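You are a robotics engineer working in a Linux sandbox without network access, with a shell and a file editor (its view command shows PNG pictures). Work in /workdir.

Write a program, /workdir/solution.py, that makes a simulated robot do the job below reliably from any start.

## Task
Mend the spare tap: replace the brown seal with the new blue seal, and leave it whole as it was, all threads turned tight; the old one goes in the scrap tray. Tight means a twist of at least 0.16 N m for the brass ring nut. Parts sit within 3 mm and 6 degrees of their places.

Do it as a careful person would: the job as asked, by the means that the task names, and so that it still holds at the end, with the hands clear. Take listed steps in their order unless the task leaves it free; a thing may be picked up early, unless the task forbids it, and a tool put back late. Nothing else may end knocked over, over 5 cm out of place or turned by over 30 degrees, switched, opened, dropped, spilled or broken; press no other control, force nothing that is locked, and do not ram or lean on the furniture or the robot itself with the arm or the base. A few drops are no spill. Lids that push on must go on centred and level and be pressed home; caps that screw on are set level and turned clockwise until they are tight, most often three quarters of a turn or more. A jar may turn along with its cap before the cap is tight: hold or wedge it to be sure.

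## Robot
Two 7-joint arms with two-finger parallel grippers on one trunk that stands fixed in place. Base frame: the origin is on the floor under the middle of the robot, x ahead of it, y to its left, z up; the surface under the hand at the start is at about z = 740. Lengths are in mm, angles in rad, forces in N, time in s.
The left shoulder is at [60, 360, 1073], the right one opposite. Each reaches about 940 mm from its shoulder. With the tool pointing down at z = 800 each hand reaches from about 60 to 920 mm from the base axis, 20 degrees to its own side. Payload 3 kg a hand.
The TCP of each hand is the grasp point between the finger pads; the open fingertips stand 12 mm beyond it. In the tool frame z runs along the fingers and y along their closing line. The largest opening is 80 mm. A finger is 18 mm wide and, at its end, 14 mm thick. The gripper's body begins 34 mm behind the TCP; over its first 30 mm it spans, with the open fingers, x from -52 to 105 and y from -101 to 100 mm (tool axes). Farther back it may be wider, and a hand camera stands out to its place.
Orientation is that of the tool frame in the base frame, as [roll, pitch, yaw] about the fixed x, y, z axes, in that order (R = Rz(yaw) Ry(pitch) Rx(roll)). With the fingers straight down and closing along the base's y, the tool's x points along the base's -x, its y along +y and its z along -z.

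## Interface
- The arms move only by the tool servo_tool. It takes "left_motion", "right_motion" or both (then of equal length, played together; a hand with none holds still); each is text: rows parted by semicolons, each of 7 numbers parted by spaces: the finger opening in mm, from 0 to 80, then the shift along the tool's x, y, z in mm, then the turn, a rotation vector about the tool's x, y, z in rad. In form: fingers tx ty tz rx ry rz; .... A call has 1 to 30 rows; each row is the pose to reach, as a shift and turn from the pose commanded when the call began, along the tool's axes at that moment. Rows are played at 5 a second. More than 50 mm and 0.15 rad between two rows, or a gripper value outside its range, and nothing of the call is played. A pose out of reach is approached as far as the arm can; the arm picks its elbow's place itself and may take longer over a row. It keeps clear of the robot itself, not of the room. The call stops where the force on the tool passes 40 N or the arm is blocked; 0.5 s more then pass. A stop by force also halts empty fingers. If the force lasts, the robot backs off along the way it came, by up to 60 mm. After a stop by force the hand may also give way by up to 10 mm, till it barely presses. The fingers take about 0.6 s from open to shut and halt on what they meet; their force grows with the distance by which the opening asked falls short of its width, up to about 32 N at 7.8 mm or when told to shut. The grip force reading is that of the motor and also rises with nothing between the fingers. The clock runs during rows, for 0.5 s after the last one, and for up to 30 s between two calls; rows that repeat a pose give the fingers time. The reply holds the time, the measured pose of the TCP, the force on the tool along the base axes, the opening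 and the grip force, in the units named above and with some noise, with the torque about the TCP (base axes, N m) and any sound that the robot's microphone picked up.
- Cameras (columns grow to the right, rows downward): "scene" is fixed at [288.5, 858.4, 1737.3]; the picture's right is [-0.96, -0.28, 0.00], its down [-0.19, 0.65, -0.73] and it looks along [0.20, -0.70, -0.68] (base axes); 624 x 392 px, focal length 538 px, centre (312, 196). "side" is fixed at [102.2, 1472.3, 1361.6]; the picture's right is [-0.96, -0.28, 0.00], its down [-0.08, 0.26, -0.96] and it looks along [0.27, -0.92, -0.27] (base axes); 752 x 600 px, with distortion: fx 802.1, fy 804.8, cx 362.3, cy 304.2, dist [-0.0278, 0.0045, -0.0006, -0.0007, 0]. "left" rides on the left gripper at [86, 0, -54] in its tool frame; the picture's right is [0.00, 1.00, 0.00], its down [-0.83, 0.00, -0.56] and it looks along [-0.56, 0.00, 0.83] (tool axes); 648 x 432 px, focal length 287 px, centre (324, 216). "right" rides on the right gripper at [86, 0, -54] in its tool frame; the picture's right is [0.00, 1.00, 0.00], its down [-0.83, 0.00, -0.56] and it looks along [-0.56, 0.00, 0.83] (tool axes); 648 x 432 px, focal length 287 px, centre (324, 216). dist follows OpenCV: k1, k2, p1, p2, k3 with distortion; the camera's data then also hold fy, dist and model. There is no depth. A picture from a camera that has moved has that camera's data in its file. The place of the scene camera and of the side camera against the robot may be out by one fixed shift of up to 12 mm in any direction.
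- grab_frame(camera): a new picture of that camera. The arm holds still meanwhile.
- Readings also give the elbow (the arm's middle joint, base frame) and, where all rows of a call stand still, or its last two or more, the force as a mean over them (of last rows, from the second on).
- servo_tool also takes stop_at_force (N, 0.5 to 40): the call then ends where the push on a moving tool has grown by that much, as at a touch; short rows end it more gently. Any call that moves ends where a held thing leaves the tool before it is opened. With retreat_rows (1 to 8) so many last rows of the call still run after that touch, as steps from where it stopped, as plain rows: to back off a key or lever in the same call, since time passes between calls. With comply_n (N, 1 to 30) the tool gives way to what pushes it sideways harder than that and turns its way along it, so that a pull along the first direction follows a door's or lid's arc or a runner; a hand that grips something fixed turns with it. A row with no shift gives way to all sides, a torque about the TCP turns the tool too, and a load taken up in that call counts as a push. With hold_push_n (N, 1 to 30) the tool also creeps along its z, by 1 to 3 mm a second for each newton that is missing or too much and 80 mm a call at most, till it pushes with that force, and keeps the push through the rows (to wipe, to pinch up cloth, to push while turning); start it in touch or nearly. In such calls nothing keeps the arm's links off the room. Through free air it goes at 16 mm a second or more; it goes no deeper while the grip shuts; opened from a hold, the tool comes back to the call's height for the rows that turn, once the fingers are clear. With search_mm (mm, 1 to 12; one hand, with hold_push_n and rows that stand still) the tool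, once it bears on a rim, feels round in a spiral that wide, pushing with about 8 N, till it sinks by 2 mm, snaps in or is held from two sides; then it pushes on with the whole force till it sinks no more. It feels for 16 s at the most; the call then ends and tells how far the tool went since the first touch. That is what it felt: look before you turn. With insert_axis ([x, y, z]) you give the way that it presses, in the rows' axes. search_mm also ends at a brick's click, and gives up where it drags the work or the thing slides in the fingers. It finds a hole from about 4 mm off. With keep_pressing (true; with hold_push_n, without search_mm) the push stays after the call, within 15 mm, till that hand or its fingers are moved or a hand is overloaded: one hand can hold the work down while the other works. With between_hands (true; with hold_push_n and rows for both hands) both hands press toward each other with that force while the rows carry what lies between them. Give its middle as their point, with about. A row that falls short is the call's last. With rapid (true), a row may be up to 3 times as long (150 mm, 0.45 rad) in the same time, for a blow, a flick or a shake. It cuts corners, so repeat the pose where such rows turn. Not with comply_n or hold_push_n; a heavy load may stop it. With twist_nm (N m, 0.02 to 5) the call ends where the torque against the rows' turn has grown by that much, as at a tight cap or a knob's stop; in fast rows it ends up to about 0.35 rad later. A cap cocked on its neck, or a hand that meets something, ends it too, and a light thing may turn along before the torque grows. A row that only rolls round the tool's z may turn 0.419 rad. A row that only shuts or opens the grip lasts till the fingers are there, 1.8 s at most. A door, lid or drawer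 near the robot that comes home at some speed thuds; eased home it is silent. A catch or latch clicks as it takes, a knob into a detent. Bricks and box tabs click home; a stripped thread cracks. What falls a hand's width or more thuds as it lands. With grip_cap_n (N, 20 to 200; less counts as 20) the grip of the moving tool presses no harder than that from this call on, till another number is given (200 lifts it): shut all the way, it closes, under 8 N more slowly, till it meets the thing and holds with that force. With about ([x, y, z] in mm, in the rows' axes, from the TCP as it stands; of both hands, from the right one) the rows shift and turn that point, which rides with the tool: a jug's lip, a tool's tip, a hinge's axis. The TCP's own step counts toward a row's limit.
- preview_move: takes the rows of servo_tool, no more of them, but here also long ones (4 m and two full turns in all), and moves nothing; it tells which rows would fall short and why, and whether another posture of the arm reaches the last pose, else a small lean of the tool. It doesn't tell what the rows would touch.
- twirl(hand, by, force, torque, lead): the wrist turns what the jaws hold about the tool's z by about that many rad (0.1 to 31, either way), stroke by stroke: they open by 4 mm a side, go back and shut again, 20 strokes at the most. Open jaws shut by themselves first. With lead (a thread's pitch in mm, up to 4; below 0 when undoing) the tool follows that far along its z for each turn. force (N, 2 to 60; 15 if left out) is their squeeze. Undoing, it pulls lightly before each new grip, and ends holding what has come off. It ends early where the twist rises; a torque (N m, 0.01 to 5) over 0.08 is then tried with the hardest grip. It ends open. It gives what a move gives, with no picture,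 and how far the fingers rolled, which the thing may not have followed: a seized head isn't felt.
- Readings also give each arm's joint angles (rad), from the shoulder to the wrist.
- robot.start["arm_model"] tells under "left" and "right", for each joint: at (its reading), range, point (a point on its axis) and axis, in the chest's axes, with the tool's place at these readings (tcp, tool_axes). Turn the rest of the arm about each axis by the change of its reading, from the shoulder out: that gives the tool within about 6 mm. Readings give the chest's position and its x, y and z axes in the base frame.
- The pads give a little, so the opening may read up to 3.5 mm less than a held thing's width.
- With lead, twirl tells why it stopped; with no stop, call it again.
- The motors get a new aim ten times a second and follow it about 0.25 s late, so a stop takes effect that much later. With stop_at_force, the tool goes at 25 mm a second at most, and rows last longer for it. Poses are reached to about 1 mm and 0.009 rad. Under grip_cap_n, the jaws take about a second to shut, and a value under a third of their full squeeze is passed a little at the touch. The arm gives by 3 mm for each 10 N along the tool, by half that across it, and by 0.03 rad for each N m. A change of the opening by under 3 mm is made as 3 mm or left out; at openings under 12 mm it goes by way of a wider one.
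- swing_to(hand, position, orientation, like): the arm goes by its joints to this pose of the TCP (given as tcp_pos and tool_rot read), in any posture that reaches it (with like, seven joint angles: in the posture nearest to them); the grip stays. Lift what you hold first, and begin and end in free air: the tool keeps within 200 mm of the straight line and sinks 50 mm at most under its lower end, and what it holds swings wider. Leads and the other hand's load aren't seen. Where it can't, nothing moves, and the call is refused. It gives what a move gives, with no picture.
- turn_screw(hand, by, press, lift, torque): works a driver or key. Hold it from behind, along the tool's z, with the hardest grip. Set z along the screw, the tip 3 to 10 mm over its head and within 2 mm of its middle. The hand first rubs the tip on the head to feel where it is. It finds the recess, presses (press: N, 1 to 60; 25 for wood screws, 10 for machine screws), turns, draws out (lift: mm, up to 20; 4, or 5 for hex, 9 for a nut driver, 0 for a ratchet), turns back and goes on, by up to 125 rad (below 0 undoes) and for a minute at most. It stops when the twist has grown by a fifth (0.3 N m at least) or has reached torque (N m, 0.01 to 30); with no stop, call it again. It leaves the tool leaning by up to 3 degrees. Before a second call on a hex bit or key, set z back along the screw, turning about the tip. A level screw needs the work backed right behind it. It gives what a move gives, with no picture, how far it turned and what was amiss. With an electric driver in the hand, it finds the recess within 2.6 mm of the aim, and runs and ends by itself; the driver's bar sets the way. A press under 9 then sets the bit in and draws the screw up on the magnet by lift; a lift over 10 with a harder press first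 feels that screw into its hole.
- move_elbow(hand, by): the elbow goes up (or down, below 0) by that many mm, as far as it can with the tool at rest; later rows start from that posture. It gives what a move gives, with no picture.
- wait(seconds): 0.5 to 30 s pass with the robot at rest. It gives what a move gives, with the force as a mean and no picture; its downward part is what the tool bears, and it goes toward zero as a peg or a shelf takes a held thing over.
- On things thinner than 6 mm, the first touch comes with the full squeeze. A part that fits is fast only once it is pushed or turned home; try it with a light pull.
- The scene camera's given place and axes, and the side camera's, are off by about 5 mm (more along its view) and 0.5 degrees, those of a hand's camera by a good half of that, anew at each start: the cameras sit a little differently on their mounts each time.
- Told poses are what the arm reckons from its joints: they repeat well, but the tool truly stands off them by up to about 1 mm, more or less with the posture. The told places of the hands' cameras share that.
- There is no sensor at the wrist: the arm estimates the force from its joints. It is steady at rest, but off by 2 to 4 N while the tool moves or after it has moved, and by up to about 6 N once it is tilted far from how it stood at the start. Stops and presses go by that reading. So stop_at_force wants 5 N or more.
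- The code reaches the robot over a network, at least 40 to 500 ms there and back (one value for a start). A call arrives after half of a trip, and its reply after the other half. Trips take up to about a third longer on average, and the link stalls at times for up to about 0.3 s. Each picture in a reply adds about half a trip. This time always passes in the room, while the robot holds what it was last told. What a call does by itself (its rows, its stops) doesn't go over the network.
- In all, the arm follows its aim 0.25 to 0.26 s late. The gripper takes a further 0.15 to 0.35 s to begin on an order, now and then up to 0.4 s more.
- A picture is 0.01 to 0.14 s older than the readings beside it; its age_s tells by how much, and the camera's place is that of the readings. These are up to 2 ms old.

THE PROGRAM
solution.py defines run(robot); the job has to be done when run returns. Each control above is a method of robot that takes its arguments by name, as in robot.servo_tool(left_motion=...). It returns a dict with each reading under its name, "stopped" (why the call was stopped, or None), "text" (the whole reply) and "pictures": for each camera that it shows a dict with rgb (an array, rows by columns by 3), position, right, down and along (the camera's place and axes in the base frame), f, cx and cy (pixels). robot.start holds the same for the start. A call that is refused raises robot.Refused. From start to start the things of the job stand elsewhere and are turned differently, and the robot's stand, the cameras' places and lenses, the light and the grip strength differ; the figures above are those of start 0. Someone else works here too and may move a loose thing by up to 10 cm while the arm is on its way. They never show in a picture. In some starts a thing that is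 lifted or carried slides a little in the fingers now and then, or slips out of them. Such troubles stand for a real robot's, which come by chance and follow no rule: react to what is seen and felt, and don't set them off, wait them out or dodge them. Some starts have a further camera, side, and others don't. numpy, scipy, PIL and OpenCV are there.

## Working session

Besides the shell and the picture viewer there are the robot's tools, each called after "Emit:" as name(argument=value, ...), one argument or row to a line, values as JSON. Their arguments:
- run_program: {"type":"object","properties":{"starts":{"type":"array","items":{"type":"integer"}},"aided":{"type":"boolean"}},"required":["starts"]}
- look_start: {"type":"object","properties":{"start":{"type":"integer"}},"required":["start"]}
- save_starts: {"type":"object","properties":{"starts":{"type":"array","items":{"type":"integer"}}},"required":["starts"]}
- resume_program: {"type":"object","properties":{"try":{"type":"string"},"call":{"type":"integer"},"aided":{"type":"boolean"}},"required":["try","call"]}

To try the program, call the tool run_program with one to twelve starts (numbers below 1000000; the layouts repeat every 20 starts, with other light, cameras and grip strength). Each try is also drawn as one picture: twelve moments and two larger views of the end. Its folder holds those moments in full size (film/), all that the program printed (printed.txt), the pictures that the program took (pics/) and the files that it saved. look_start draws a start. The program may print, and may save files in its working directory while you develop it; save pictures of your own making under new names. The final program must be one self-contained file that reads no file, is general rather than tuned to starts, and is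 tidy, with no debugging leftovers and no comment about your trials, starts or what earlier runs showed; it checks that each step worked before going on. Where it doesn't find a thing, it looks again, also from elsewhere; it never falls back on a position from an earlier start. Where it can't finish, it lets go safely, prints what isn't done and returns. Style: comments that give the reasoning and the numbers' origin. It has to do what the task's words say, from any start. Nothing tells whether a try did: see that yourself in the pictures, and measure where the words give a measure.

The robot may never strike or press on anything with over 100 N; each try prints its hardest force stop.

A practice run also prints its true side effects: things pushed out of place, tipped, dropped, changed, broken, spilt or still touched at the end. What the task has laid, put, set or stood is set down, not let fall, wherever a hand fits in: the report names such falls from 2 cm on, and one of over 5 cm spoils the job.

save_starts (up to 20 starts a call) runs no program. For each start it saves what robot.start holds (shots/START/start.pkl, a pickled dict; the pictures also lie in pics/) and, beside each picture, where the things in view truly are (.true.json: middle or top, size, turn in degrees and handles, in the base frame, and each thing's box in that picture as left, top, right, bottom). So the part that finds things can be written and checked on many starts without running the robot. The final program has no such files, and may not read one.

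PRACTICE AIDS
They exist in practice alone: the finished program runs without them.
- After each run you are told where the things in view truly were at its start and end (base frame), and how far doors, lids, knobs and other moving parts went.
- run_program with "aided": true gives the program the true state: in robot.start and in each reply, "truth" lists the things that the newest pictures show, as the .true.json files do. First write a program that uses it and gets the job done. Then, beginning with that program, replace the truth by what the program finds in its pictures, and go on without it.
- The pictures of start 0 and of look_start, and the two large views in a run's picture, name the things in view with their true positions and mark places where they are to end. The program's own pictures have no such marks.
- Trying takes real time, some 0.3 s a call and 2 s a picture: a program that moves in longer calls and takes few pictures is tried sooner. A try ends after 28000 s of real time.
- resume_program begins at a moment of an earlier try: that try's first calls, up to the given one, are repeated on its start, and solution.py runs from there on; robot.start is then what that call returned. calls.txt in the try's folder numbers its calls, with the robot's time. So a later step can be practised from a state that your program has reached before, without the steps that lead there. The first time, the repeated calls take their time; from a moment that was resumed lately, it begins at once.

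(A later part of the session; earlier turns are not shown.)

Emit:
resume_program(
  try="066_start36",
  call=204,
  aided=true,
)

```text
start 36: the program ran to its end; ended at 608 s after 112 calls; force stops 0; side effects: none; picture: runs/070_start36/film.png
truly, at the start (base frame, mm): foot gasket middle [685.0, -150.0, 777.0], turned -90.0 degrees; foot flange middle [685.0, -150.0, 785.0], turned -90.0 degrees; blue seal middle [501.0, -16.0, 756.0], turned -73.0 degrees; swivel spout middle [621.0, -105.0, 839.0], turned 145.0 degrees; slip ring middle [685.0, -150.0, 840.0], turned -90.0 degrees; dome cover middle [685.0, -150.0, 856.0], turned -90.0 degrees; chrome handle middle [685.0, -187.0, 887.0], turned -90.0 degrees; brown seal middle [685.0, -150.0, 795.0], turned -90.0 degrees; scrap top [755.0, 60.0, 744.0], turned -90.0 degrees; swan neck spout middle [675.0, 329.0, 810.0], turned -90.0 degrees; clear housing middle [565.0, 430.0, 804.0], turned -90.0 degrees; clear housing middle [665.0, 430.0, 804.0], turned -90.0 degrees; blue knob middle [575.0, 340.0, 753.0], turned -90.0 degrees; ring rest middle [480.0, 51.0, 746.0], turned -73.0 degrees
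truly, at the end (base frame, mm): foot gasket middle [685.0, -150.0, 777.0], turned -90.0 degrees; foot flange middle [685.0, -150.0, 785.0], turned -90.0 degrees; blue seal middle [685.0, -150.0, 795.0], turned 106.0 degrees; swivel spout middle [320.0, -352.0, 757.0], turned -178.0 degrees; slip ring middle [539.0, -244.0, 744.0], turned -138.0 degrees; valve cartridge middle [685.0, -150.0, 853.0], turned -90.0 degrees; brass ring nut middle [535.0, -320.0, 748.0], turned -105.0 degrees; dome cover middle [536.0, -394.0, 752.0], turned -146.0 degrees; chrome handle middle [535.0, -508.0, 758.0], turned -90.0 degrees; brown seal middle [756.0, 67.0, 748.0], turned -88.0 degrees; scrap top [755.0, 60.0, 744.0], turned -90.0 degrees; clear housing middle [565.0, 430.0, 804.0], turned -90.0 degrees; clear housing middle [665.0, 430.0, 804.0], turned -90.0 degrees; blue knob middle [575.0, 340.0, 753.0], turned -90.0 degrees; swan neck spout middle [675.0, 329.0, 810.0], turned -90.0 degrees; clear housing middle [765.0, 430.0, 804.0], turned -90.0 degrees
-- -1 5 65 50 lean 90
246 grasped [-251. -240.  771.] gap 50.5 spout [-336. -222.  758.] 90 -165.0
249 risen [-251. -240.  805.] gap 50.1 spout [-334. -227.  772.] 112 -163.0
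252 half [-251. -241.  805.] gap 49.6 spout [-336. -220.  786.] 92 -164.0
255 turned [-251. -240.  805.] gap 49.8 spout [-337. -217.  818.] 52 -172.0
259 down [-251. -241.  761.] gap 49.8 spout [-337. -217.  773.] 52 -172.0
262 open [-251. -241.  761.] gap 77.8 spout [-340. -214.  758.] 91 -174.0
-- 4 0 65 56 lean 90
272 grasped [-259. -243.  768.] gap 50.5 spout [-340. -214.  758.] 90 -174.0
275 risen [-260. -243.  804.] gap 50.0 spout [-338. -221.  774.] 111 -170.0
278 half [-259. -243.  805.] gap 49.8 spout [-340. -209.  801.] 71 -178.0
281 turned [-259. -243.  805.] gap 49.8 spout [-339. -220.  833.] 24 175.0
284 down [-260. -243.  760.] gap 49.8 spout [-339. -219.  789.] 25 175.0
287 open [-260. -243.  760.] gap 78.0 spout [-354. -200.  760.] 107 -179.0
-- 4 0 110 56 lean 90
298 grasped [-273. -243.  768.] gap 50.5 spout [-351. -208.  758.] 90 -180.0
301 risen [-273. -244.  850.] gap 49.8 spout [-350. -216.  822.] 107 -176.0
304 half [-273. -243.  850.] gap 49.8 spout [-350. -205.  849.] 67 177.0
307 turned [-273. -244.  850.] gap 49.8 spout [-350. -216.  878.] 21 170.0
311 down [-273. -244.  761.] gap 49.8 spout [-351. -215.  788.] 21 170.0
314 open [-273. -244.  760.] gap 77.8 spout [-365. -202.  757.] 90 -178.0
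t=608 calls=316
```

```bash
cd /workdir && ls && ls dev src && wc -l src/*.py && ls -d runs/* 2>/dev/null | tail -5; ls
```

```text
dev
pics
runs
shots
solution.py
src
src_v1
src_v2
src_v3
start0
dev:
an.py
b_vision_old.py
base.py
cal.pkl
cam.py
data.py
e1.py
e10.py
e11.py
e12.py
e13.py
e14.py
e15.py
e16.py
e2.py
e20.py
e21.py
e22.py
e23.py
e24.py
e25.py
e26.py
e27.py
e28.py
e29.py
e3.py
e4.py
e5.py
e6.py
e7.py
e8.py
e9.py
ev.py
f1.py
f2.py
f3.py
g1.py
h1.py
h2.py
h3.py
h4.py
h5.py
h6.py
h7.py
hist.py
kin.py
lab.py
lib.py
ls.py
mk.py
mont.py
p1.py
pic.py
shapes.py
spy.py
sub.py
tr.sh
v0.py
x1.py
x2.py
x3.py
x4.py
x5.py
x6.py
x7.py

src:
a_head.py
b_vision.py
c_find.py
d_hand.py
e_job.py
  180 src/a_head.py
  211 src/b_vision.py
  235 src/c_find.py
  279 src/d_hand.py
  756 src/e_job.py
 1661 total
runs/066_start38
runs/067_start35
runs/068_start37
runs/069_start37
runs/070_start36
dev
pics
runs
shots
solution.py
src
src_v1
src_v2
src_v3
start0
```

```bash
cd /workdir && cat src/a_head.py src/b_vision.py
```

```text
"""Mend the spare tap: strip it down, swap the brown seal for the blue one, and rebuild it.

From the bottom up the tap is: flange, seal, spout sleeve, slip ring, ring nut, dome and handle.
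All of them are threaded on a brass post, which ends in a thin stem. The right hand does the work;
the left one takes the old seal to the tray, which lies on its side. Things are found with the
hand cameras, and each step is checked by sight, touch, grip width or sound before the next.

Lengths are in mm, forces in N and angles in degrees, unless a name says otherwise.
"""
from collections import namedtuple
from functools import partial

import cv2
import numpy as np
from scipy import ndimage
from scipy.optimize import least_squares
from scipy.spatial import KDTree
from scipy.spatial.transform import Rotation

UP = np.array([0.0, 0.0, 1.0])
FLAT = np.array([1.0, 1.0, 0.0])


def unit(vector):
    return vector / np.linalg.norm(vector)


def level(heading):
    """A level frame whose x points along a heading."""
    return Rotation.from_euler('z', heading, degrees=True).as_matrix()


def leaning(heading, angle):
    """The same frame with its x dipped by an angle."""
    return Rotation.from_euler('ZY', [heading, angle], degrees=True).as_matrix()


def toward(heading):
    return level(heading)[:, 0]


def heading_of(vector):
    return np.degrees(np.arctan2(vector[1], vector[0]))


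def nearest_turn(angle, near, period=360):
    """The angle, give or take whole periods, that lies nearest to another."""
    return near + (angle - near + period / 2) % period - period / 2


def apart(one, other):
    """Distance as seen from above."""
    return np.linalg.norm((one - other) * FLAT, axis=-1)


def at_height(point, z):
    return point * FLAT + z * UP


class Pose(namedtuple('Pose', 'base frame score', defaults=(np.eye(3), 0.0))):
    """The middle of a part's underside, its frame (x along its lever or tube, z along its
    axis), and how well a picture bore that out."""

    @property
    def axis(self):
        return self.frame[:, 2]

    @property
    def heading(self):
        return heading_of(self.frame[:, 0])

    @property
    def lean(self):
        return np.degrees(np.arccos(np.clip(self.axis[2], -1, 1)))

    def at(self, x, y, z):
        """A point that is given in the part's frame."""
        return self.base + self.frame @ [x, y, z]

    def turned(self, point, turn):
        """Turned about a point by a rotation vector in degrees."""
        matrix = Rotation.from_rotvec(turn, degrees=True).as_matrix()
        return Pose(point + matrix @ (self.base - point), matrix @ self.frame)


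class Trouble(Exception):
    """A step did not work; it may be tried again."""


class Slip(Trouble):
    """A part has left the fingers at this pose."""

    def __init__(self, part, pose):
        super().__init__(f'the {part.name} slipped out of the fingers')
        self.part, self.pose = part, pose


# --------------------------------------------------------------------------
# The tap and its bench. These are the parts' own sizes, not their places.
# --------------------------------------------------------------------------

TABLE = 740.0               # given by the task
BLOCK_TOP = TABLE + 35      # the tap's wooden block, 145 along the lever and 100 across
POST_TOP, POST_RADIUS = TABLE + 115, 20
STEM_TOP = TABLE + 143      # the stem is 8 thick
PEG_PLATE = TABLE + 12      # the spout's parking peg is as thick as the post ...
PEG_TOP = TABLE + 46        # ... and stands on a plate of 110 by 80
RAILS = TABLE + 12          # the rest that the new seal comes on
TRAY_FLOOR, TRAY_RIM, TRAY_SIZE = TABLE + 4, TABLE + 22, (100, 130)
CLEAR = TABLE + 205         # at this height of the TCP any held part passes over the stem
PITCH = 1.5                 # of the nut's thread, which is three turns long

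# circles: radius, height over the underside, and the arc that can be seen (0 faces the camera).
# rods: straight edges (radius 0) or tubes, from one point to another in the part's frame.
# mouths: radius and height of openings that are seen only from the top (1) or the underside (-1).
Shape = namedtuple('Shape', 'circles rods mouths', defaults=((), ()))


def on_side(radius, height, rods=(), mouths=()):
    """The looks of a cylinder that lies on its side: two rims and the flanks between them."""
    rims = [(radius, 0, 0, 75), (radius, height, 0, 75)]
    return Shape(rims, [((0, 0, 0), (0, 0, height), radius), *rods], mouths)


# Blue over red is about 0.3 on brass and wood, 0.9 on chrome and white plastic and 2 to 9 on the
# new seal; the old one is brown with pale scale. The limits leave room for a colour cast.
BRASS, GREY, BLUE, MOTTLED = (0, 0.62), (0.55, 1.6), (1.6, np.inf), (0, 1.2)

# seat: height of the underside on the finished tap; slack: how far above that it may come to
# rest before it is pushed or turned home; hold: height of the TCP over the underside; width: what
# the grip reads; face: radius and height of a circle on its top that shows its colour; shape,
# below, beside: its looks upright, upside down and on its side (a ring needs only the first).
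Part = namedtuple('Part', 'name seat slack hold width colour face shape below beside',
                  defaults=(None, None))

LEVER = [((30, side, 24.2), (85, side, 33.6), 0) for side in (-8, 8)]
LEVER_EDGE = [((24, 7, 20.5), (56, 7, 26), 2.7), ((58, 7, 26.3), (90, 7, 31.8), 2.7)]
TUBE = [((35, 0, 30.3), (140, 0, 68), 9.5)]

HANDLE = Part(
    'handle', TABLE + 129, 4, 19, 37.5, GREY, (11, 28),
    Shape([(5.75, 28, 0, 180), (16, 28, 0, 180), (19, 24.75, 30, 180)], LEVER),
    Shape([(19, 0, 0, 180), (4.8, 0, 0, 180)], LEVER), on_side(19, 26, LEVER_EDGE))
DOME = Part(
    'dome', TABLE + 104, 3.5, 16, 56.2, GREY, (16, 24),
    Shape([(26, 21.5, 0, 180), (7.5, 24.4, 0, 180), (28.5, 0, 0, 60)]),
    Shape([(28.5, 0, 0, 180), (26, 0, 0, 180), (7.5, 21, 60, 180)]),
    on_side(28, 22, mouths=[(7.5, 24.4, 1), (26, 0, -1)]))
NUT = Part(
    'ring nut', TABLE + 104, 7.5, 16, 48.8, BRASS, (17, 17),
    Shape([(24.5, 17.2, 0, 180), (9, 16.6, 0, 180), (24.8, 0, 0, 60)]),
    Shape([(24.8, 0, 0, 180), (20.5, 0, 0, 180), (9, 12, 0, 180)]),
    on_side(24.8, 17, mouths=[(9, 17, 1), (20.5, 0, -1)]))
SPOUT = Part(
    'spout', TABLE + 59, 2.5, 40, 18.7, GREY, (23.5, 37),
    Shape([(25.5, 35.5, 0, 180), (21.7, 36, 0, 180), (20.7, 35, 0, 180)], TUBE),
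    Shape([(25.5, 0, 0, 180), (21, 0, 0, 180)], TUBE), on_side(25.5, 37, TUBE * 2))
SLIP_RING = Part('slip ring', TABLE + 96, 6, 14, 49.5, GREY, (23, 8), Shape(
    [(25, 8, 0, 180), (21, 8, 0, 180), (25.5, 0.5, 0, 60), (21, 0.5, 130, 180)]))
NEW_SEAL = Part('blue seal', TABLE + 51, 2, 14, 49.5, BLUE, (23.3, 8), SLIP_RING.shape)
# The old seal's top hardly stands out from the wood, so it is known by its dark flanks.
OLD_SEAL = NEW_SEAL._replace(name='brown seal', colour=MOTTLED, shape=Shape(
    [(25.3, 8, 0, 100), (21, 8, 80, 180), (25.3, 2.5, 0, 60), (21, 2.5, 120, 180)]))
SEALS = (OLD_SEAL, NEW_SEAL)
SQUASHED = 22.7             # what the grip reads on a seal with nothing inside it
SLEEVE, LEVER_WIDTH = 50.5, 15  # and on the spout's sleeve and the handle's lever
TUBE_GRIP = 62              # the spout is held this far out, where its tube clears the block

ASKEW, TOPPLED = 12, 35     # leans beyond which a part is not lying flat, or not standing at all

PLATE = [(-35, -39.5, 12), (75, -39.5, 12), (75, 39.5, 12), (-35, 39.5, 12)]
PEG = Shape([(17.1, 46, 0, 180)], [(PLATE[k - 1], PLATE[k], 0) for k in range(4)])

# What the hand camera sees down the held sleeve: the far side of its lower rim, which shows its
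# tilt (counted twice, being short), and the top of the peg or the post, measured from the table.
HELD_SPOUT = SPOUT.shape._replace(circles=SPOUT.shape.circles + [(20.7, 1, 120, 180)] * 2)
PEG_END = Shape([(17.1, 46, 60, 180)])
POST_END = Shape([(14, 116, 60, 180), (19.5, 115.5, 90, 180)])


# --------------------------------------------------------------------------
# Vision: every part is round, so it is found by fitting its circular edges.
# --------------------------------------------------------------------------

FINE, COARSE = 0.8, 1.6     # blur in px for measuring an edge and for finding it
EDGE_FLOOR = 0.3            # gradients below this are wood grain or noise
GRID_LIMIT = 30000          # poses per search, about half a second
SEEN = 0.4                  # a part in plain view scores 0.5 to 0.9, bare wood under 0.3
GLIMPSED = 0.3              # enough for a closer look, or with a colour that nothing else has
PLAIN = 0.55                # no other posture will beat a fit as good as this


class View:
    """One picture of a hand camera, with the camera's corrected pose."""

    def __init__(self, picture, shift, mount):
        self.rgb = np.asarray(picture['rgb'], np.float32)
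        self.focal = float(picture['f'])
        self.centre = np.array([picture['cx'], picture['cy']]) - 0.5
        self.told_eye = np.array(picture['position'], float)
        self.told_frame = np.array([picture[k] for k in ('right', 'down', 'along')], float)
        self.fields = {}
        self.post = None                # the middle of the top of a post that hides things
        self.place(shift, mount)

    def place(self, shift, mount):
        """shift: told camera place against the TCP readings (base axes);
        mount: how the camera sits off its mount (3 mm values, 3 rad values)."""
        self.eye = self.told_eye - shift + mount[:3] @ self.told_frame
        self.frame = Rotation.from_rotvec(mount[3:]).as_matrix().T @ self.told_frame

    def project(self, points):
        local = (np.asarray(points, float) - self.eye) @ self.frame.T
        return self.centre + self.focal * local[..., :2] / np.maximum(local[..., 2:], 1.0)

    def on_level(self, pixels, z):
        """Where the rays of these pixels meet the height z."""
        flat = (np.asarray(pixels, float) - self.centre) / self.focal
        rays = flat @ self.frame[:2] + self.frame[2]
        return self.eye + rays * (z - self.eye[2]) / np.minimum(rays[..., 2:], -1e-3)

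    def shows(self, points):
        """Which points are in the picture, and not behind the post."""
        pixels = self.project(points)
        inside = np.all((pixels > 1) & (pixels < np.array(self.rgb.shape[1::-1]) - 2), axis=-1)
        if self.post is None:
            return inside
        rays, gaps = self.eye - points, self.post - points
        nearest = (gaps * rays)[..., :2].sum(-1) / (rays[..., :2] ** 2).sum(-1)
        share = np.clip(nearest, 0, gaps[..., 2] / rays[..., 2])
        return inside & ((share < 0) | (apart(gaps, share[..., None] * rays) > POST_RADIUS))

    def edges(self, blur):
        """Colour gradient as (cos 2a, sin 2a, 1) * strength, so that its sign does not matter."""
        if blur not in self.fields:
            soft = cv2.GaussianBlur(np.sqrt(self.rgb + 8), (0, 0), blur)
            gx, gy = cv2.Sobel(soft, -1, 1, 0) / 8, cv2.Sobel(soft, -1, 0, 1) / 8
            xx, yy, xy = (gx * gx).mean(2), (gy * gy).mean(2), (gx * gy).mean(2)
            self.fields[blur] = np.dstack([xx - yy, 2 * xy, xx + yy])
        return self.fields[blur]

    def crossing(self, points, tangents):
        """Pixels of points on an edge, and the edge's normals in the picture."""
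        pixels = self.project(points)
        along = self.project(points + 0.1 * tangents) - pixels
        along /= np.linalg.norm(along, axis=-1, keepdims=True) + 1e-9
        return pixels, along[..., ::-1] * [1, -1]

    def support(self, points, tangents, blur=FINE, floor=EDGE_FLOOR):
        """Per point: 1 on a clear edge of the right direction, 0 on a blank, -1 on one across."""
        pixels, normals = self.crossing(points, tangents)
        field = sample(self.edges(blur), pixels)
        return across(field, normals) / (field[..., 2] + floor ** 2)

    def nearest_edge(self, pixels, normals, reach):
        """Per point: the distance in pixels to the best edge along its normal, and its merit."""
        steps = np.arange(-reach - 0.5, reach + 0.6, 0.5)
        field = sample(self.edges(FINE), pixels[:, None] + steps[:, None] * normals[:, None])
        power = np.sqrt(np.maximum(across(field, normals[:, None]), 0))
        before, here, after = power[:, :-2], power[:, 1:-1], power[:, 2:]
        merit = ((here >= before) & (here > after)) * here / (here + EDGE_FLOOR)
        merit /= 1 + (steps[1:-1] / reach) ** 2
        vertex = 0.25 * (before - after) / np.minimum(before - 2 * here + after, -1e-6)
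        best = np.arange(len(merit)), merit.argmax(1)
        return np.c_[steps[1:-1][best[1]] + np.clip(vertex[best], -0.25, 0.25), merit[best]]

    def colour(self, points):
        return np.median(sample(self.rgb, self.project(points[self.shows(points)])), axis=0)


def sample(image, pixels):
    """Bilinear look-up for any array of pixels (remap wants them as a small 2-D grid)."""
    flat = pixels.reshape(-1, 2).astype(np.float32)
    grid = np.vstack([flat, np.zeros((1024 - len(flat) % 1024, 2), np.float32)])
    values = cv2.remap(image, grid.reshape(-1, 1024, 2), None, cv2.INTER_LINEAR)
    return values.reshape(-1, image.shape[2])[:len(flat)].reshape(*pixels.shape[:-1], -1)


def across(field, normals):
    nx, ny = normals[..., 0], normals[..., 1]
    return field[..., 0] * (nx * nx - ny * ny) + field[..., 1] * 2 * nx * ny


def outline(shape, pose, eye):
    """Points (from the pose's base) and tangents of the edges that an eye there sees, and
    whether each point follows a spin about the axis: circles look the same at any spin."""
    axis, eye = pose.axis, eye - pose.base
    near = unit(np.cross(axis, np.cross(eye, axis)) + 1e-6 * pose.frame[:, 0])
    side = np.cross(axis, near)
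    points, tangents, spins = [], [], []
    mouths = [(radius, height, 0, 180) for radius, height, end in shape.mouths
              if end * unit(eye - height * axis) @ axis > 0.2]
    for radius, height, first, last in shape.circles + mouths:
        count = max(3, round((last - first) / 180 * (8 + 0.8 * radius)))
        half = np.radians(first + (last - first) * (np.arange(count) + 0.5) / count)
        angle = np.r_[half, -half][:, None]
        points.append(radius * (np.cos(angle) * near + np.sin(angle) * side) + height * axis)
        tangents.append(np.cos(angle) * side - np.sin(angle) * near)
        spins.append(np.zeros(2 * count))
    # All parts are symmetric in y; on one that lies on its side, y is counted upward.
    frame = pose.frame * [1, np.copysign(1, pose.frame[2, 1]), 1]
    for start, end, radius in shape.rods:
        start, end = frame @ start, frame @ end
        flank = radius * unit(np.cross(end - start, eye - start))
        for offset in (flank, -flank) if radius else (0,):
            points.append(np.linspace(start, end, 14) + offset)
            tangents.append(np.tile(unit(end - start), (14, 1)))
            spins.append(np.ones(14))
    return np.vstack(points), np.vstack(tangents), np.concatenate(spins)


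def fit(views, shape, guess, spread, along=np.eye(3), about=None, accept=None):
    """Fit a shape to one or more views; None if no pose passes accept.

    spread holds six half-ranges: shifts along the columns of `along` (mm), tilts about the
    first two columns of `about` (the same, unless given) and a spin about the shape's own axis
    (degrees). A grid over them finds the likely poses, the best few are drawn onto the edges by
    least squares, and the one with most support is returned.
    """
    spread, about = np.array(spread, float), along if about is None else about
    models = [(view, *outline(shape, guess, view.eye)) for view in views]
    pivot = guess.axis * np.mean([circle[1] for circle in shape.circles] or 0)

    def tilts(states):
        return Rotation.from_rotvec(np.radians(states[:, 3:5]) @ about[:, :2].T).as_matrix()

    def turned(states, vectors, spins):
        angle = np.radians(states[:, 5, None, None]) * spins[:, None]
        if spread[5]:
            round_axis = np.cross(guess.axis, vectors)
            vectors = (vectors + np.sin(angle) * round_axis
                       + (1 - np.cos(angle)) * np.cross(guess.axis, round_axis))
        return vectors @ tilts(states).transpose(0, 2, 1)

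    def moved(states, points, spins):
        shifts = guess.base + pivot + states[:, :3] @ along.T
        return turned(states, points - pivot, spins) + shifts[:, None]

    def support(states, blur, floor, every=1):
        total = 0
        for view, *model in models:
            points, tangents, spins = (values[::every] for values in model)
            where = moved(states, points, spins)
            shown = view.shows(where)
            marks = shown * view.support(where, turned(states, tangents, spins), blur, floor)
            total += marks.sum(1) / np.maximum(shown.sum(1), 0.7 * len(points))
        return total / len(models)

    def slopes(view, points, tangents, spins, state):
        """Pixels and normals of the outline, and how fast it moves across with each value."""
        where = moved(state[None], points, spins)[0]
        pixels, normals = view.crossing(where, turned(state[None], tangents, spins)[0])
        motion = view.project(moved(state + 0.1 * np.eye(6), points, spins)) - pixels
        return pixels, normals, 10 * (view.shows(where) * (motion * normals).sum(-1)).T

    def refine(state):
        stiffness = np.diag(1 / np.maximum(spread, 1e-3) ** 2)
        for reach in (3, 2, 1.5, 1.5):
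            rows = []
            for model in models:
                pixels, normals, slope = slopes(*model, state)
                rows.append(np.c_[slope, model[0].nearest_edge(pixels, normals, reach)])
            rows = np.vstack(rows)
            slope, miss, merit, step = rows[:, :6], rows[:, 6], rows[:, 7], np.zeros(6)
            for _ in range(4):
                weight = 0.3 * merit / (1 + ((miss - slope @ step) / 0.8) ** 2)
                step = np.linalg.solve(slope.T @ (slope * weight[:, None]) + stiffness,
                                       slope.T @ (weight * miss) - stiffness @ state)
            state = state + step
        return state

    def pose_of(state, score):
        spin = Rotation.from_rotvec(np.radians(state[5]) * guess.axis).as_matrix()
        return Pose(moved(state[None], np.zeros((1, 3)), np.zeros(1))[0, 0],
                    tilts(state[None])[0] @ spin @ guess.frame, score)

    # Grid steps move the outline by about 2 px, the width of a blurred edge.
    speeds = [np.sqrt((slopes(*model, np.zeros(6))[2] ** 2).mean(0)) for model in models]
    steps = spread * np.max(speeds, axis=0) / 2.0
    while np.prod(2 * np.round(steps) + 1) > GRID_LIMIT:
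        steps *= 0.93
    ticks = [np.linspace(-half, half, 2 * count + 1) if count else [0.0]
             for half, count in zip(spread, np.round(steps).astype(int))]
    grid = np.stack(np.meshgrid(*ticks, indexing='ij'), -1)
    states = grid.reshape(-1, 6)
    scores = np.concatenate([support(states[k:k + 4000], COARSE, EDGE_FLOOR / 2, 2)
                             for k in range(0, len(states), 4000)]).reshape(grid.shape[:-1])
    peaks = np.flatnonzero(scores == ndimage.maximum_filter(scores, 3))
    states = np.array([refine(states[k]) for k in peaks[np.argsort(-scores.flat[peaks])[:10]]])
    poses = map(pose_of, states, support(states, FINE, EDGE_FLOOR))
    return max(filter(accept, poses), key=lambda pose: pose.score, default=None)
```

```bash
cd /workdir && cat src/c_find.py src/d_hand.py
```

```text
def confirm(view, shape, belief, spread, along=np.eye(3), trust=1.5):
    """The believed pose, unless the picture clearly speaks for another one within spread.

    Dead reckoning from the last grip is finer than a fit (about 1 mm and 2 degrees), so it is
    kept while the fit stays within trust (mm, and twice as many degrees) of it.
    """
    near = fit([view], shape, belief, np.minimum(spread, 1), along)
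    wide = fit([view], shape, belief, spread, along)
    seen = wide if wide.score > near.score + 0.06 else near
    turn = np.degrees(Rotation.from_matrix(seen.frame @ belief.frame.T).magnitude())
    if seen.score < SEEN or max(np.linalg.norm(seen.base - belief.base), turn / 2) < trust:
        return belief._replace(score=seen.score)
    return seen


def best(poses, least=SEEN):
    return max((pose for pose in poses if pose and pose.score > least),
               key=lambda pose: pose.score, default=None)


def with_heading(views, part, pose, spread=180):
    """The pose, spun so that the part's lever or tube lies on the edges in the views."""
    spun = fit(views, Shape([], part.shape.rods), pose, (0, 0, 0, 0, 0, spread))
    return pose._replace(frame=spun.frame)


def circle(radius, count=36):
    angles = np.arange(count) * 2 * np.pi / count
    return radius * np.c_[np.cos(angles), np.sin(angles), np.zeros(count)]


def has_colour(view, part, pose):
    face = pose.base + (circle(part.face[0]) + part.face[1] * UP) @ pose.frame.T
    if view.shows(face).mean() < 0.4:
        return False
    red, _, blue = view.colour(face)
    return part.colour[0] <= blue / (red + 1) < part.colour[1]


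def tints(view):
    """Masks of the red and the blue pixels; the green terms keep orange wood out of the red."""
    red, green, blue = np.moveaxis(cv2.GaussianBlur(view.rgb, (0, 0), 0.7), 2, 0)
    total = red + green + blue + 30
    return ((red - 1.5 * green - np.maximum(green - blue, 0)) / total > 0.07,
            (blue - red) / total > 0.14)


def blobs(mask, least):
    """The pixels (column, row) of each patch of a mask with at least so many."""
    count, labels, stats, _ = cv2.connectedComponentsWithStats(mask.astype(np.uint8))
    return [np.argwhere(labels == k)[:, ::-1] for k in range(1, count) if stats[k, 4] >= least]


def new_edges(view, before):
    """Mask of the edges that an earlier view from the same pose lacks; shadows are too soft to
    count. The arm misses that pose by a pixel or two, which moves the bench but not the fingers."""
    pixels = np.dstack(np.indices(view.rgb.shape[:2])[::-1])
    old = cv2.dilate(before.edges(FINE), np.ones((3, 3)))
    bench = 2 * sample(old, before.project(view.on_level(pixels, TABLE)))
    fingers = 0.6 * cv2.dilate(old, np.ones((7, 7)))
    mask = view.edges(FINE)[..., 2] > np.maximum(bench, fingers)[..., 2] + EDGE_FLOOR ** 2 / 2
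    return ndimage.binary_opening(mask, np.ones((2, 2)))


def patches(mask, least):
    """The middles of the groups of at least so many pixels that lie close together in a mask."""
    groups = [blob[mask[blob[:, 1], blob[:, 0]] > 0]
              for blob in blobs(cv2.dilate(mask, np.ones((9, 9))), least)]
    return [group.mean(0) for group in groups if len(group) >= least]


def find_handle(view, z):
    """The handle with its underside at height z, by the half red, half blue dot on its top."""
    top = z + HANDLE.face[1]
    reds, blues = ([(view.on_level(blob.mean(0), top), len(blob)) for blob in blobs(mask, 6)]
                   for mask in tints(view))
    # The halves' middles lie 5 apart, and the lever points square to the line between them.
    guesses = [Pose(at_height((red + blue) / 2, z), level(heading_of(red - blue) - 90))
               for red, red_area in reds for blue, blue_area in blues
               if 2.5 < apart(red, blue) < 9 and 0.25 < red_area / blue_area < 4]
    # The distance is left free while fitting, as an uncalibrated camera may be 8 off along its view.
    rays = [Rotation.align_vectors([guess.base + HANDLE.face[1] * UP - view.eye], [UP])[0]
            for guess in guesses]
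    pose = best(fit([view], Shape(HANDLE.shape.circles), guess, (2, 2, 8, 0, 0, 0), ray.as_matrix())
                for guess, ray in zip(guesses, rays))
    return pose and pose._replace(
        base=at_height(view.on_level(view.project(pose.base + HANDLE.face[1] * UP), top), z))


def postures(part):
    """The ways in which a part may have come to lie, in groups, the likeliest first: the shape
    that it then shows, its frame, and the three turns that a fit has to allow for."""
    def all_round(shape, roll, pitch, turns):
        return [(shape, frame, turns) for frame in Rotation.from_euler(
            'ZYX', [(heading, pitch, roll) for heading in range(0, 360, 30)], True).as_matrix()]

    ends = [(Shape(shape.circles), roll) for shape, roll in ((part.shape, 0), (part.below, 180))
            if shape]
    if part is SPOUT:
        # Either way up, it rests on its sleeve and on the end of its tube; one may lie higher.
        yield all_round(part.shape, 0, 17, (8, 8, 15)) + all_round(part.below, 180, -14, (8, 8, 15))
        yield [each for pitch in (0, 30) for each in all_round(part.shape, 0, pitch, (10, 8, 15))]
    else:
        yield [all_round(shape, roll, 0, (5, 5, 0))[0] for shape, roll in ends]
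    if part.beside:
        # On its side, a lever or tube dips by about 6 degrees to touch the table.
        sides = [(90, 6), (-90, 6)] if part.shape.rods else [(90, 0)]
        yield [each for side in sides for each in all_round(part.beside, *side, (3, 15, 3))]
    # Propped on something, it may lean by any angle.
    yield [each for shape, roll in ends for lean in (25, 55)
           for each in all_round(shape, roll + lean, 0, (15, 15, 0))]


def looks(part, pose):
    """The shape that a part shows from above in this pose."""
    if part.beside and pose.lean > 70:
        return part.beside if pose.lean < 110 else part.below
    return part.shape


def find_lying(views, part, middle, spread, along, allowed):
    """The best fit of a part in any posture, with its middle within spread of a point."""
    def accept(pose):
        likely = pose.lean > 70 or any(has_colour(view, part, pose) for view in views)
        return likely and allowed(pose)

    found = Pose(middle)
    for group in postures(part):
        for shape, frame, turns in group:
            guess = Pose(middle - part.face[1] / 2 * frame[:, 2], frame)
            pose = fit(views, shape, guess, (*spread, *turns), along, frame, accept)
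            if pose and pose.score > found.score - 0.15:
                if part.shape.rods and not shape.rods:
                    pose = with_heading(views, part, pose)
                pose = fit(views, looks(part, pose), pose, (2, 2, 2, 3, 3, 3), accept=accept)
                if pose and part.shape.rods:
                    # Any ring would pass for the round end, so the lever or tube has to show too.
                    rods = fit(views, Shape([], looks(part, pose).rods[-1:]), pose, (1, 1, 1, 0, 0, 0))
                    pose = pose._replace(score=min(pose.score, rods.score + 0.2))
                found = pose if pose and pose.score > found.score else found
        if found.score > PLAIN:
            break
    return found


def overhang(part):
    """How far the middle of a part's length is from its axis."""
    return max((end[0] for _, end, _ in part.shape.rods), default=0) / 2


def sight_box(view, point, reach):
    """The middle, spread and axes of a search round a line of sight. One view does not tell
    whether a thing lies on the table or on the block, so the search spans both heights."""
    middle = view.on_level(view.project(point), TABLE + 28)
    ray = view.eye - middle
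    return middle, (reach, reach, 24), np.c_[np.eye(3)[:, :2], ray / ray[2]]


def find_from_afar(view, part, place, allowed):
    """The likeliest pose of a part that has been sighted at a place."""
    box = sight_box(view, place, 25 + 1.3 * overhang(part))
    return best([find_lying([view], part, *box, allowed)], GLIMPSED)


def settled(pose, floor):
    """A pose that is nearly flat on a level face, made exact."""
    if pose.lean > ASKEW / 2 or abs(floor - pose.base[2]) > 5:
        return pose
    return Pose(at_height(pose.base, floor), level(pose.heading), pose.score)


def find_on_post(views, part, foot, top):
    """A part on an upright post, anywhere from its foot to its top, or hanging askew on its rim."""
    def accept(pose):
        # Seen edge-on, a circle would fit any straight line.
        return (apart(pose.at(0, 0, part.face[1] / 2), foot) < POST_RADIUS - 2
                and pose.base[2] > foot[2] - 3
                and all(unit(view.eye - pose.base) @ pose.axis > 0.25
                        and has_colour(view, part, pose) for view in views))

    rim = at_height(foot, min(top, POST_TOP))
    for view in views:
        view.post = rim
    circles, span = Shape(part.shape.circles), (top - foot[2]) / 2
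    poses = [fit(views, circles, Pose(foot + span * UP), (1, 1, span, 4, 4, 0), accept=accept)]
    poses += [fit(views, circles, Pose(np.maximum(rim, foot) + 3 * UP, leaning(heading, 28)),
                  (12, 12, 12, 16, 16, 0), about=level(heading), accept=accept)
              for heading in range(0, 360, 45)]
    if part.shape.rods:
        poses = [fit(views, part.shape, with_heading(views, part, pose), (1, 1, 3, 3, 3, 3),
                     accept=accept) for pose in poses if pose]
    return best(poses, GLIMPSED if part is NEW_SEAL else SEEN)


def find_tray(view):
    """The middle of the red patch that has the tray's size, or None."""
    for blob in sorted(blobs(tints(view)[0], 800), key=len, reverse=True):
        rim = view.on_level(blob, TRAY_RIM)[:, :2].astype(np.float32)
        middle, sides, _ = cv2.minAreaRect(rim)
        if np.allclose(sorted(sides), TRAY_SIZE, atol=16):
            return np.array([*middle, TRAY_FLOOR])
    return None


def clutter(view, spot):
    """The share of the table round a spot that shows edges stronger than wood grain."""
    points = spot + np.vstack([circle(radius, 2 * radius) for radius in range(5, 56, 5)])
    strength = sample(view.edges(COARSE), view.project(points))[:, 2]
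    return np.mean((strength > EDGE_FLOOR ** 2) | ~view.shows(points))


def calibrate(views, shift, guess):
    """The tap's axis and the camera's mount error, from views of the handle from several sides.

    A mount error turns with the hand and the handle does not, which tells the two apart.
    """
    dot = HANDLE.face[1] * UP
    sightings = [(view, find_handle(view, HANDLE.seat)) for view in views]
    sightings = [(view, view.project(pose.base + dot)) for view, pose in sightings
                 if pose and apart(pose.base, guess) < 25]
    if len(sightings) < len(views) - 2:
        raise Trouble('the handle cannot be made out from all sides')

    def misses(values):
        for view, _ in sightings:
            view.place(shift, values[2:])
        point = np.array([*values[:2], HANDLE.seat]) + dot
        pixels = [(view.project(point) - pixel) / 0.7 for view, pixel in sightings]
        # The task puts the mount error at about 3 mm (more along the view) and a quarter degree.
        return np.r_[np.concatenate(pixels), values[2:] / [2.5, 2.5, 5, 0.004, 0.004, 0.004]]

    values = least_squares(misses, np.r_[guess[:2], np.zeros(6)], x_scale=[1] * 5 + [0.003] * 3).x
    return np.array([*values[:2], 0.0]), values[2:]


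# --------------------------------------------------------------------------
# Motion: absolute moves on top of servo_tool's relative rows.
# --------------------------------------------------------------------------

FINGERS_DOWN = np.diag([-1.0, 1.0, -1.0])
CAMERA = np.array([86.2, 0.0, -54.0])           # in the tool frame, from the task
CAMERA_LOOKS = np.array([-0.562, 0.0, 0.827])
AT_TCP = np.zeros(3)
MID_YAW = 72                                    # the right wrist turns from about -110 to 255
LOST_TOUCH = 'left the tool'                    # in the reason why a call stopped
REACH = 780                                     # from above the shoulder, with the fingers down
EASY_YAWS = -95, 150                            # from the arm's heading; beyond, the elbow swings out


def attitude(yaw, roll, tilt):
    """Tool axes. The fingers close along the heading yaw + 90 and the camera stands toward
    yaw + 180; a positive tilt raises the camera and points the fingers that way."""
    return Rotation.from_euler('ZXY', [yaw, roll, tilt], degrees=True).as_matrix() @ FINGERS_DOWN


class Hand:
    """One arm. aim and angles (yaw, roll, tilt) track the pose that it was last told."""

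    def __init__(self, robot, side):
        self.robot, self.side, self.reply = robot, side, robot.start
        self.shoulder = np.array([60.0, 360.0 if side == 'left' else -360.0, 0.0])
        self.opening = min(self.gap, 80.0)
        self.load = None                # (part, its pose in the tool frame)
        self.widths = ()                # what the grip may read while the part is in it
        self.snaps = 0
        self.shifts, self.mount = [], np.zeros(6)
        self.angles = np.zeros(3)
        self.adopt()

    def reading(self, name):
        return np.array(self.reply[f'{self.side}_{name}'], float)

    @property
    def at(self):
        return self.reading('tcp_pos')

    @property
    def axes(self):
        return Rotation.from_euler('xyz', self.reading('tool_rot')).as_matrix()

    @property
    def gap(self):
        return float(self.reading('finger_gap'))

    @property
    def shift(self):
        return np.median(self.shifts, axis=0)

    @property
    def held(self):
        """Where the part in the fingers is now."""
        pose = self.load[1]
        return Pose(self.at + self.axes @ pose.base, self.axes @ pose.frame, pose.score)

    def azimuth(self, point):
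        return heading_of(point - self.shoulder)

    def easy_yaws(self, point, yaws):
        """Those of these yaws that the wrist takes at a point without the elbow's help."""
        low, high = self.azimuth(point) + np.array(EASY_YAWS)
        yaws = [nearest_turn(yaw, (low + high) / 2) for yaw in yaws]
        return [yaw for yaw in yaws if low <= yaw <= high]

    def within(self, point, reach):
        """The point, drawn in toward the shoulder as far as needed."""
        way = (point - self.shoulder) * FLAT
        return point - way * max(0, 1 - reach / np.linalg.norm(way))

    def hold(self, part, pose):
        """Note a part's pose in the fingers; they centre it along their closing line."""
        base = self.axes.T @ (pose.base - self.at)
        if part is not SPOUT:
            base[1] = 0
        self.load = part, Pose(base, self.axes.T @ pose.frame, pose.score)
        self.widths = (part.width, SQUASHED) if part in SEALS else (self.gap,)

    def centred(self, point):
        """A point, shifted level onto the middle between the fingers."""
        closing = self.axes[:, 1] * FLAT
        return point + closing * ((self.at - point) @ closing)

    def measured_angles(self):
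        """The yaw is counted on past half a turn, so that the wrist never winds up."""
        angles = Rotation.from_matrix(self.axes @ FINGERS_DOWN).as_euler('ZXY', degrees=True)
        angles[0] = nearest_turn(angles[0], self.angles[0])
        return angles

    def adopt(self):
        """After a stop, or a call that moves by itself, the arm is told to stay where it is."""
        self.aim, self.angles = self.at, self.measured_angles()

    def call(self, tool, **arguments):
        """Call the robot, listen, and notice a lost load; tells why it stopped, or ''."""
        try:
            self.reply = getattr(self.robot, tool)(**arguments)
        except self.robot.Refused as refusal:
            raise Trouble(f'the robot refused a move ({refusal})') from refusal
        self.snaps += any('snap' in line for line in self.reply['text'].splitlines()
                          if line.startswith('heard'))
        stopped = self.reply['stopped'] or ''
        if LOST_TOUCH in stopped:
            self.adopt()
        if self.load and (LOST_TOUCH in stopped or self.gap < 10):
            # A seal also loses touch for a moment as it squashes. Shutting anew tells which it was.
            load, self.load = self.load, None
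            self.fingers(0)
            self.load = load
            if not any(abs(self.gap - width) < 3 for width in self.widths):
                slip, self.load = Slip(load[0], self.held), None
                raise slip
        return stopped

    def play(self, rows, **options):
        text = '; '.join(' '.join(f'{value:.4f}' for value in (self.opening, *row)) for row in rows)
        return self.call('servo_tool', **{f'{self.side}_motion': text}, **options)

    def go(self, target=None, yaw=None, roll=None, tilt=None, point=AT_TCP, step=35, turn=7.5,
           rest=0, **options):
        """Take a point of the tool straight to a target; False if the move was stopped.

        step and turn are per row, within the limits of 50 mm and 0.15 rad. A call has at most
        22 rows of motion, which keeps its rotation vectors under half a turn.
        """
        def aimed():
            return self.aim + attitude(*self.angles) @ point

        target = aimed() if target is None else target
        goal = np.array([old if new is None else new
                         for old, new in zip(self.angles, (yaw, roll, tilt))])
        while True:
            axes, way, swing = attitude(*self.angles), target - aimed(), goal - self.angles
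            count = int(np.ceil(max(np.linalg.norm(way) / step, np.linalg.norm(swing) / turn, 1)))
            shares = np.arange(1, min(count, 22) + 1) / count
            angles = [self.angles + swing * share for share in shares]
            places = [aimed() + way * share - attitude(*each) @ point
                      for share, each in zip(shares, angles)]
            rows = [[*axes.T @ (place - self.aim),
                     *Rotation.from_matrix(axes.T @ attitude(*each)).as_rotvec()]
                    for place, each in zip(places, angles)]
            stopped = self.play(rows + rows[-1:] * rest, **options)
            if LOST_TOUCH in stopped:
                continue
            if stopped:
                if 'stop_at_force' in options and np.linalg.norm(swing) < 1 < np.linalg.norm(way):
                    self.aim = self.aim + unit(way) * ((self.at - self.aim) @ unit(way))
                else:
                    self.adopt()
                return False
            self.aim, self.angles = places[-1], angles[-1]
            if count <= 22:
                return True

    def travel(self, target=None, yaw=None, roll=None, tilt=None, **options):
        """A move through free air, which has to arrive."""
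        if not self.go(target, yaw, roll, tilt, **options):
            raise Trouble(f'the {self.side} hand met something on its way')
        miss, askew = self.at - self.aim, self.measured_angles() - self.angles
        if np.linalg.norm(miss) > 8 or np.abs(askew).max() > 4:
            self.adopt()
            raise Trouble(f'the {self.side} hand cannot reach its goal')
        # The arm scatters by about 0.7 mm and 0.3 degrees; the rest is drift in the tracking.
        self.aim = self.aim + miss * max(0, 1 - 0.7 / (np.linalg.norm(miss) + 1e-6))
        self.angles = self.angles + askew - np.clip(askew, -0.3, 0.3)

    def swing(self, target, yaw, tilt, point=AT_TCP):
        """Travel high up by the joints, into the posture nearest to that of the start.

        Rows let the elbow creep sideways with each turn of the hand, until goals are out of reach.
        """
        self.rise(CLEAR + 60)               # a swing may sag by 50
        axes = attitude(yaw, 0, tilt)
        self.call('swing_to', hand=self.side, position=(target - axes @ point).tolist(),
                  orientation=Rotation.from_matrix(axes).as_euler('xyz').tolist(),
                  like=list(self.robot.start[f'{self.side}_joint angles']))
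        self.angles[0] = yaw
        self.adopt()
        self.travel(target, yaw, 0, tilt, point=point)

    def rise(self, z):
        if self.aim[2] < z:
            self.go(at_height(self.aim, z), step=20)

    def feel(self, z, enough=None, force=6, step=3):
        """Go up or down toward z until a touch, and tell the height reached.

        The force estimate jumps by a few N in motion, so a touch short of `enough` only
        counts once it has been felt twice in the same place.
        """
        enough, way = z if enough is None else enough, np.sign(z - self.aim[2])
        for _ in range(6):
            before = self.at[2]
            if (self.go(at_height(self.aim, z), step=step, stop_at_force=force)
                    or way * (self.at[2] - enough) >= 0 or abs(self.at[2] - before) < 1.5):
                break
        return self.at[2]

    def search(self, push):
        """Let the arm feel round for the hole that the held part has just missed."""
        self.play([np.zeros(6)] * 5, hold_push_n=push, search_mm=4)
        self.adopt()

    def fingers(self, opening):
        """Open (letting go) or shut the fingers, and tell the gap."""
        self.opening = opening
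        if opening:
            self.load = None
        self.go(rest=2)
        return self.gap

    def view(self):
        """A picture. The told camera place and the TCP readings differ by a fixed shift."""
        picture = self.robot.grab_frame(camera=self.side)['pictures'][self.side]
        self.shifts.append(np.array(picture['position']) - self.at - self.axes @ CAMERA)
        return View(picture, self.shift, self.mount)

    def look_at(self, target, distance, yaw, tilt=0):
        self.travel(target, yaw, 0, tilt, point=CAMERA + distance * CAMERA_LOOKS, turn=6, step=25)
        return self.view()

    def look_down(self, place, yaw):
        """A wide view from 250 over the table, as near to a place as is easy to reach."""
        self.rise(CLEAR)
        self.travel(at_height(self.within(place, REACH - 80), TABLE + 250), yaw, 0, 22)
        return self.view()

    def look_round(self, target, turn=0):
        """Two slanting views from either side of the arm, with the fingers above the stem."""
        self.rise(CLEAR)
        height, views = max(target[2] + 150, STEM_TOP + 95) - target[2], []
        for side in (turn - 55, turn + 55):
            eye = target + height * (UP - 0.6 * toward(self.azimuth(target) + side))
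            eye = self.within(eye, REACH - 80)
            slant = np.degrees(np.arcsin(-CAMERA_LOOKS[0]) - np.arctan2(apart(eye, target), height))
            self.travel(eye, heading_of(target - eye), 0, slant, point=CAMERA, turn=6, step=25)
            views.append(self.view())
        return views

    def check_load(self):
        """See whether the held part has slid: a few mm, or a few degrees about the pads."""
        part = self.load[0]
        if self.gap < part.width - 5:           # a squashed seal is no circle
            return
        view, belief, along = self.view(), self.held, level(self.angles[0])
        if part is SPOUT:
            # It turns in the pads at a light touch, but it fills the picture.
            seen = fit([view], HELD_SPOUT, belief, (4, 1.5, 6, 2, 8, 0), along)
            if seen.score < SEEN:
                seen = best(fit([view], HELD_SPOUT, belief.turned(self.at, angle * along[:, 1]),
                                (4, 1.5, 6, 2, 8, 0), along) for angle in (-8, 8, 16, 24, 32))
            self.hold(part, seen or belief)
        else:
            spread = (4, 1.5, 6, 2, 8, 8 if part.shape.rods else 0)
            self.hold(part, confirm(view, part.shape, belief, spread, along))

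    def carry(self, target, heading=None, **options):
        """Take the held part's underside to a target, upright."""
        self.travel(target, *self.righting(heading), point=self.load[1].base, **options)

    def lower(self, z, enough=None, force=6):
        """Feel the held part's underside down toward z, and tell the height that it reached."""
        depth = self.at[2] - self.held.base[2]
        return self.feel(z + depth, (z if enough is None else enough) + depth, force) - depth

    def righting(self, heading=None):
        """The yaw, roll and tilt that set the held part upright, and toward a heading if given."""
        pose = self.load[1]
        x, y, z = FINGERS_DOWN @ pose.axis
        roll, tilt = np.degrees([np.arctan2(y, np.hypot(x, z)), np.arctan2(-x, z)])
        if heading is None:
            return self.angles[0], roll, tilt
        yaw = heading - heading_of(attitude(0, roll, tilt) @ pose.frame[:, 0])
        return nearest_turn(yaw, MID_YAW), roll, tilt
```

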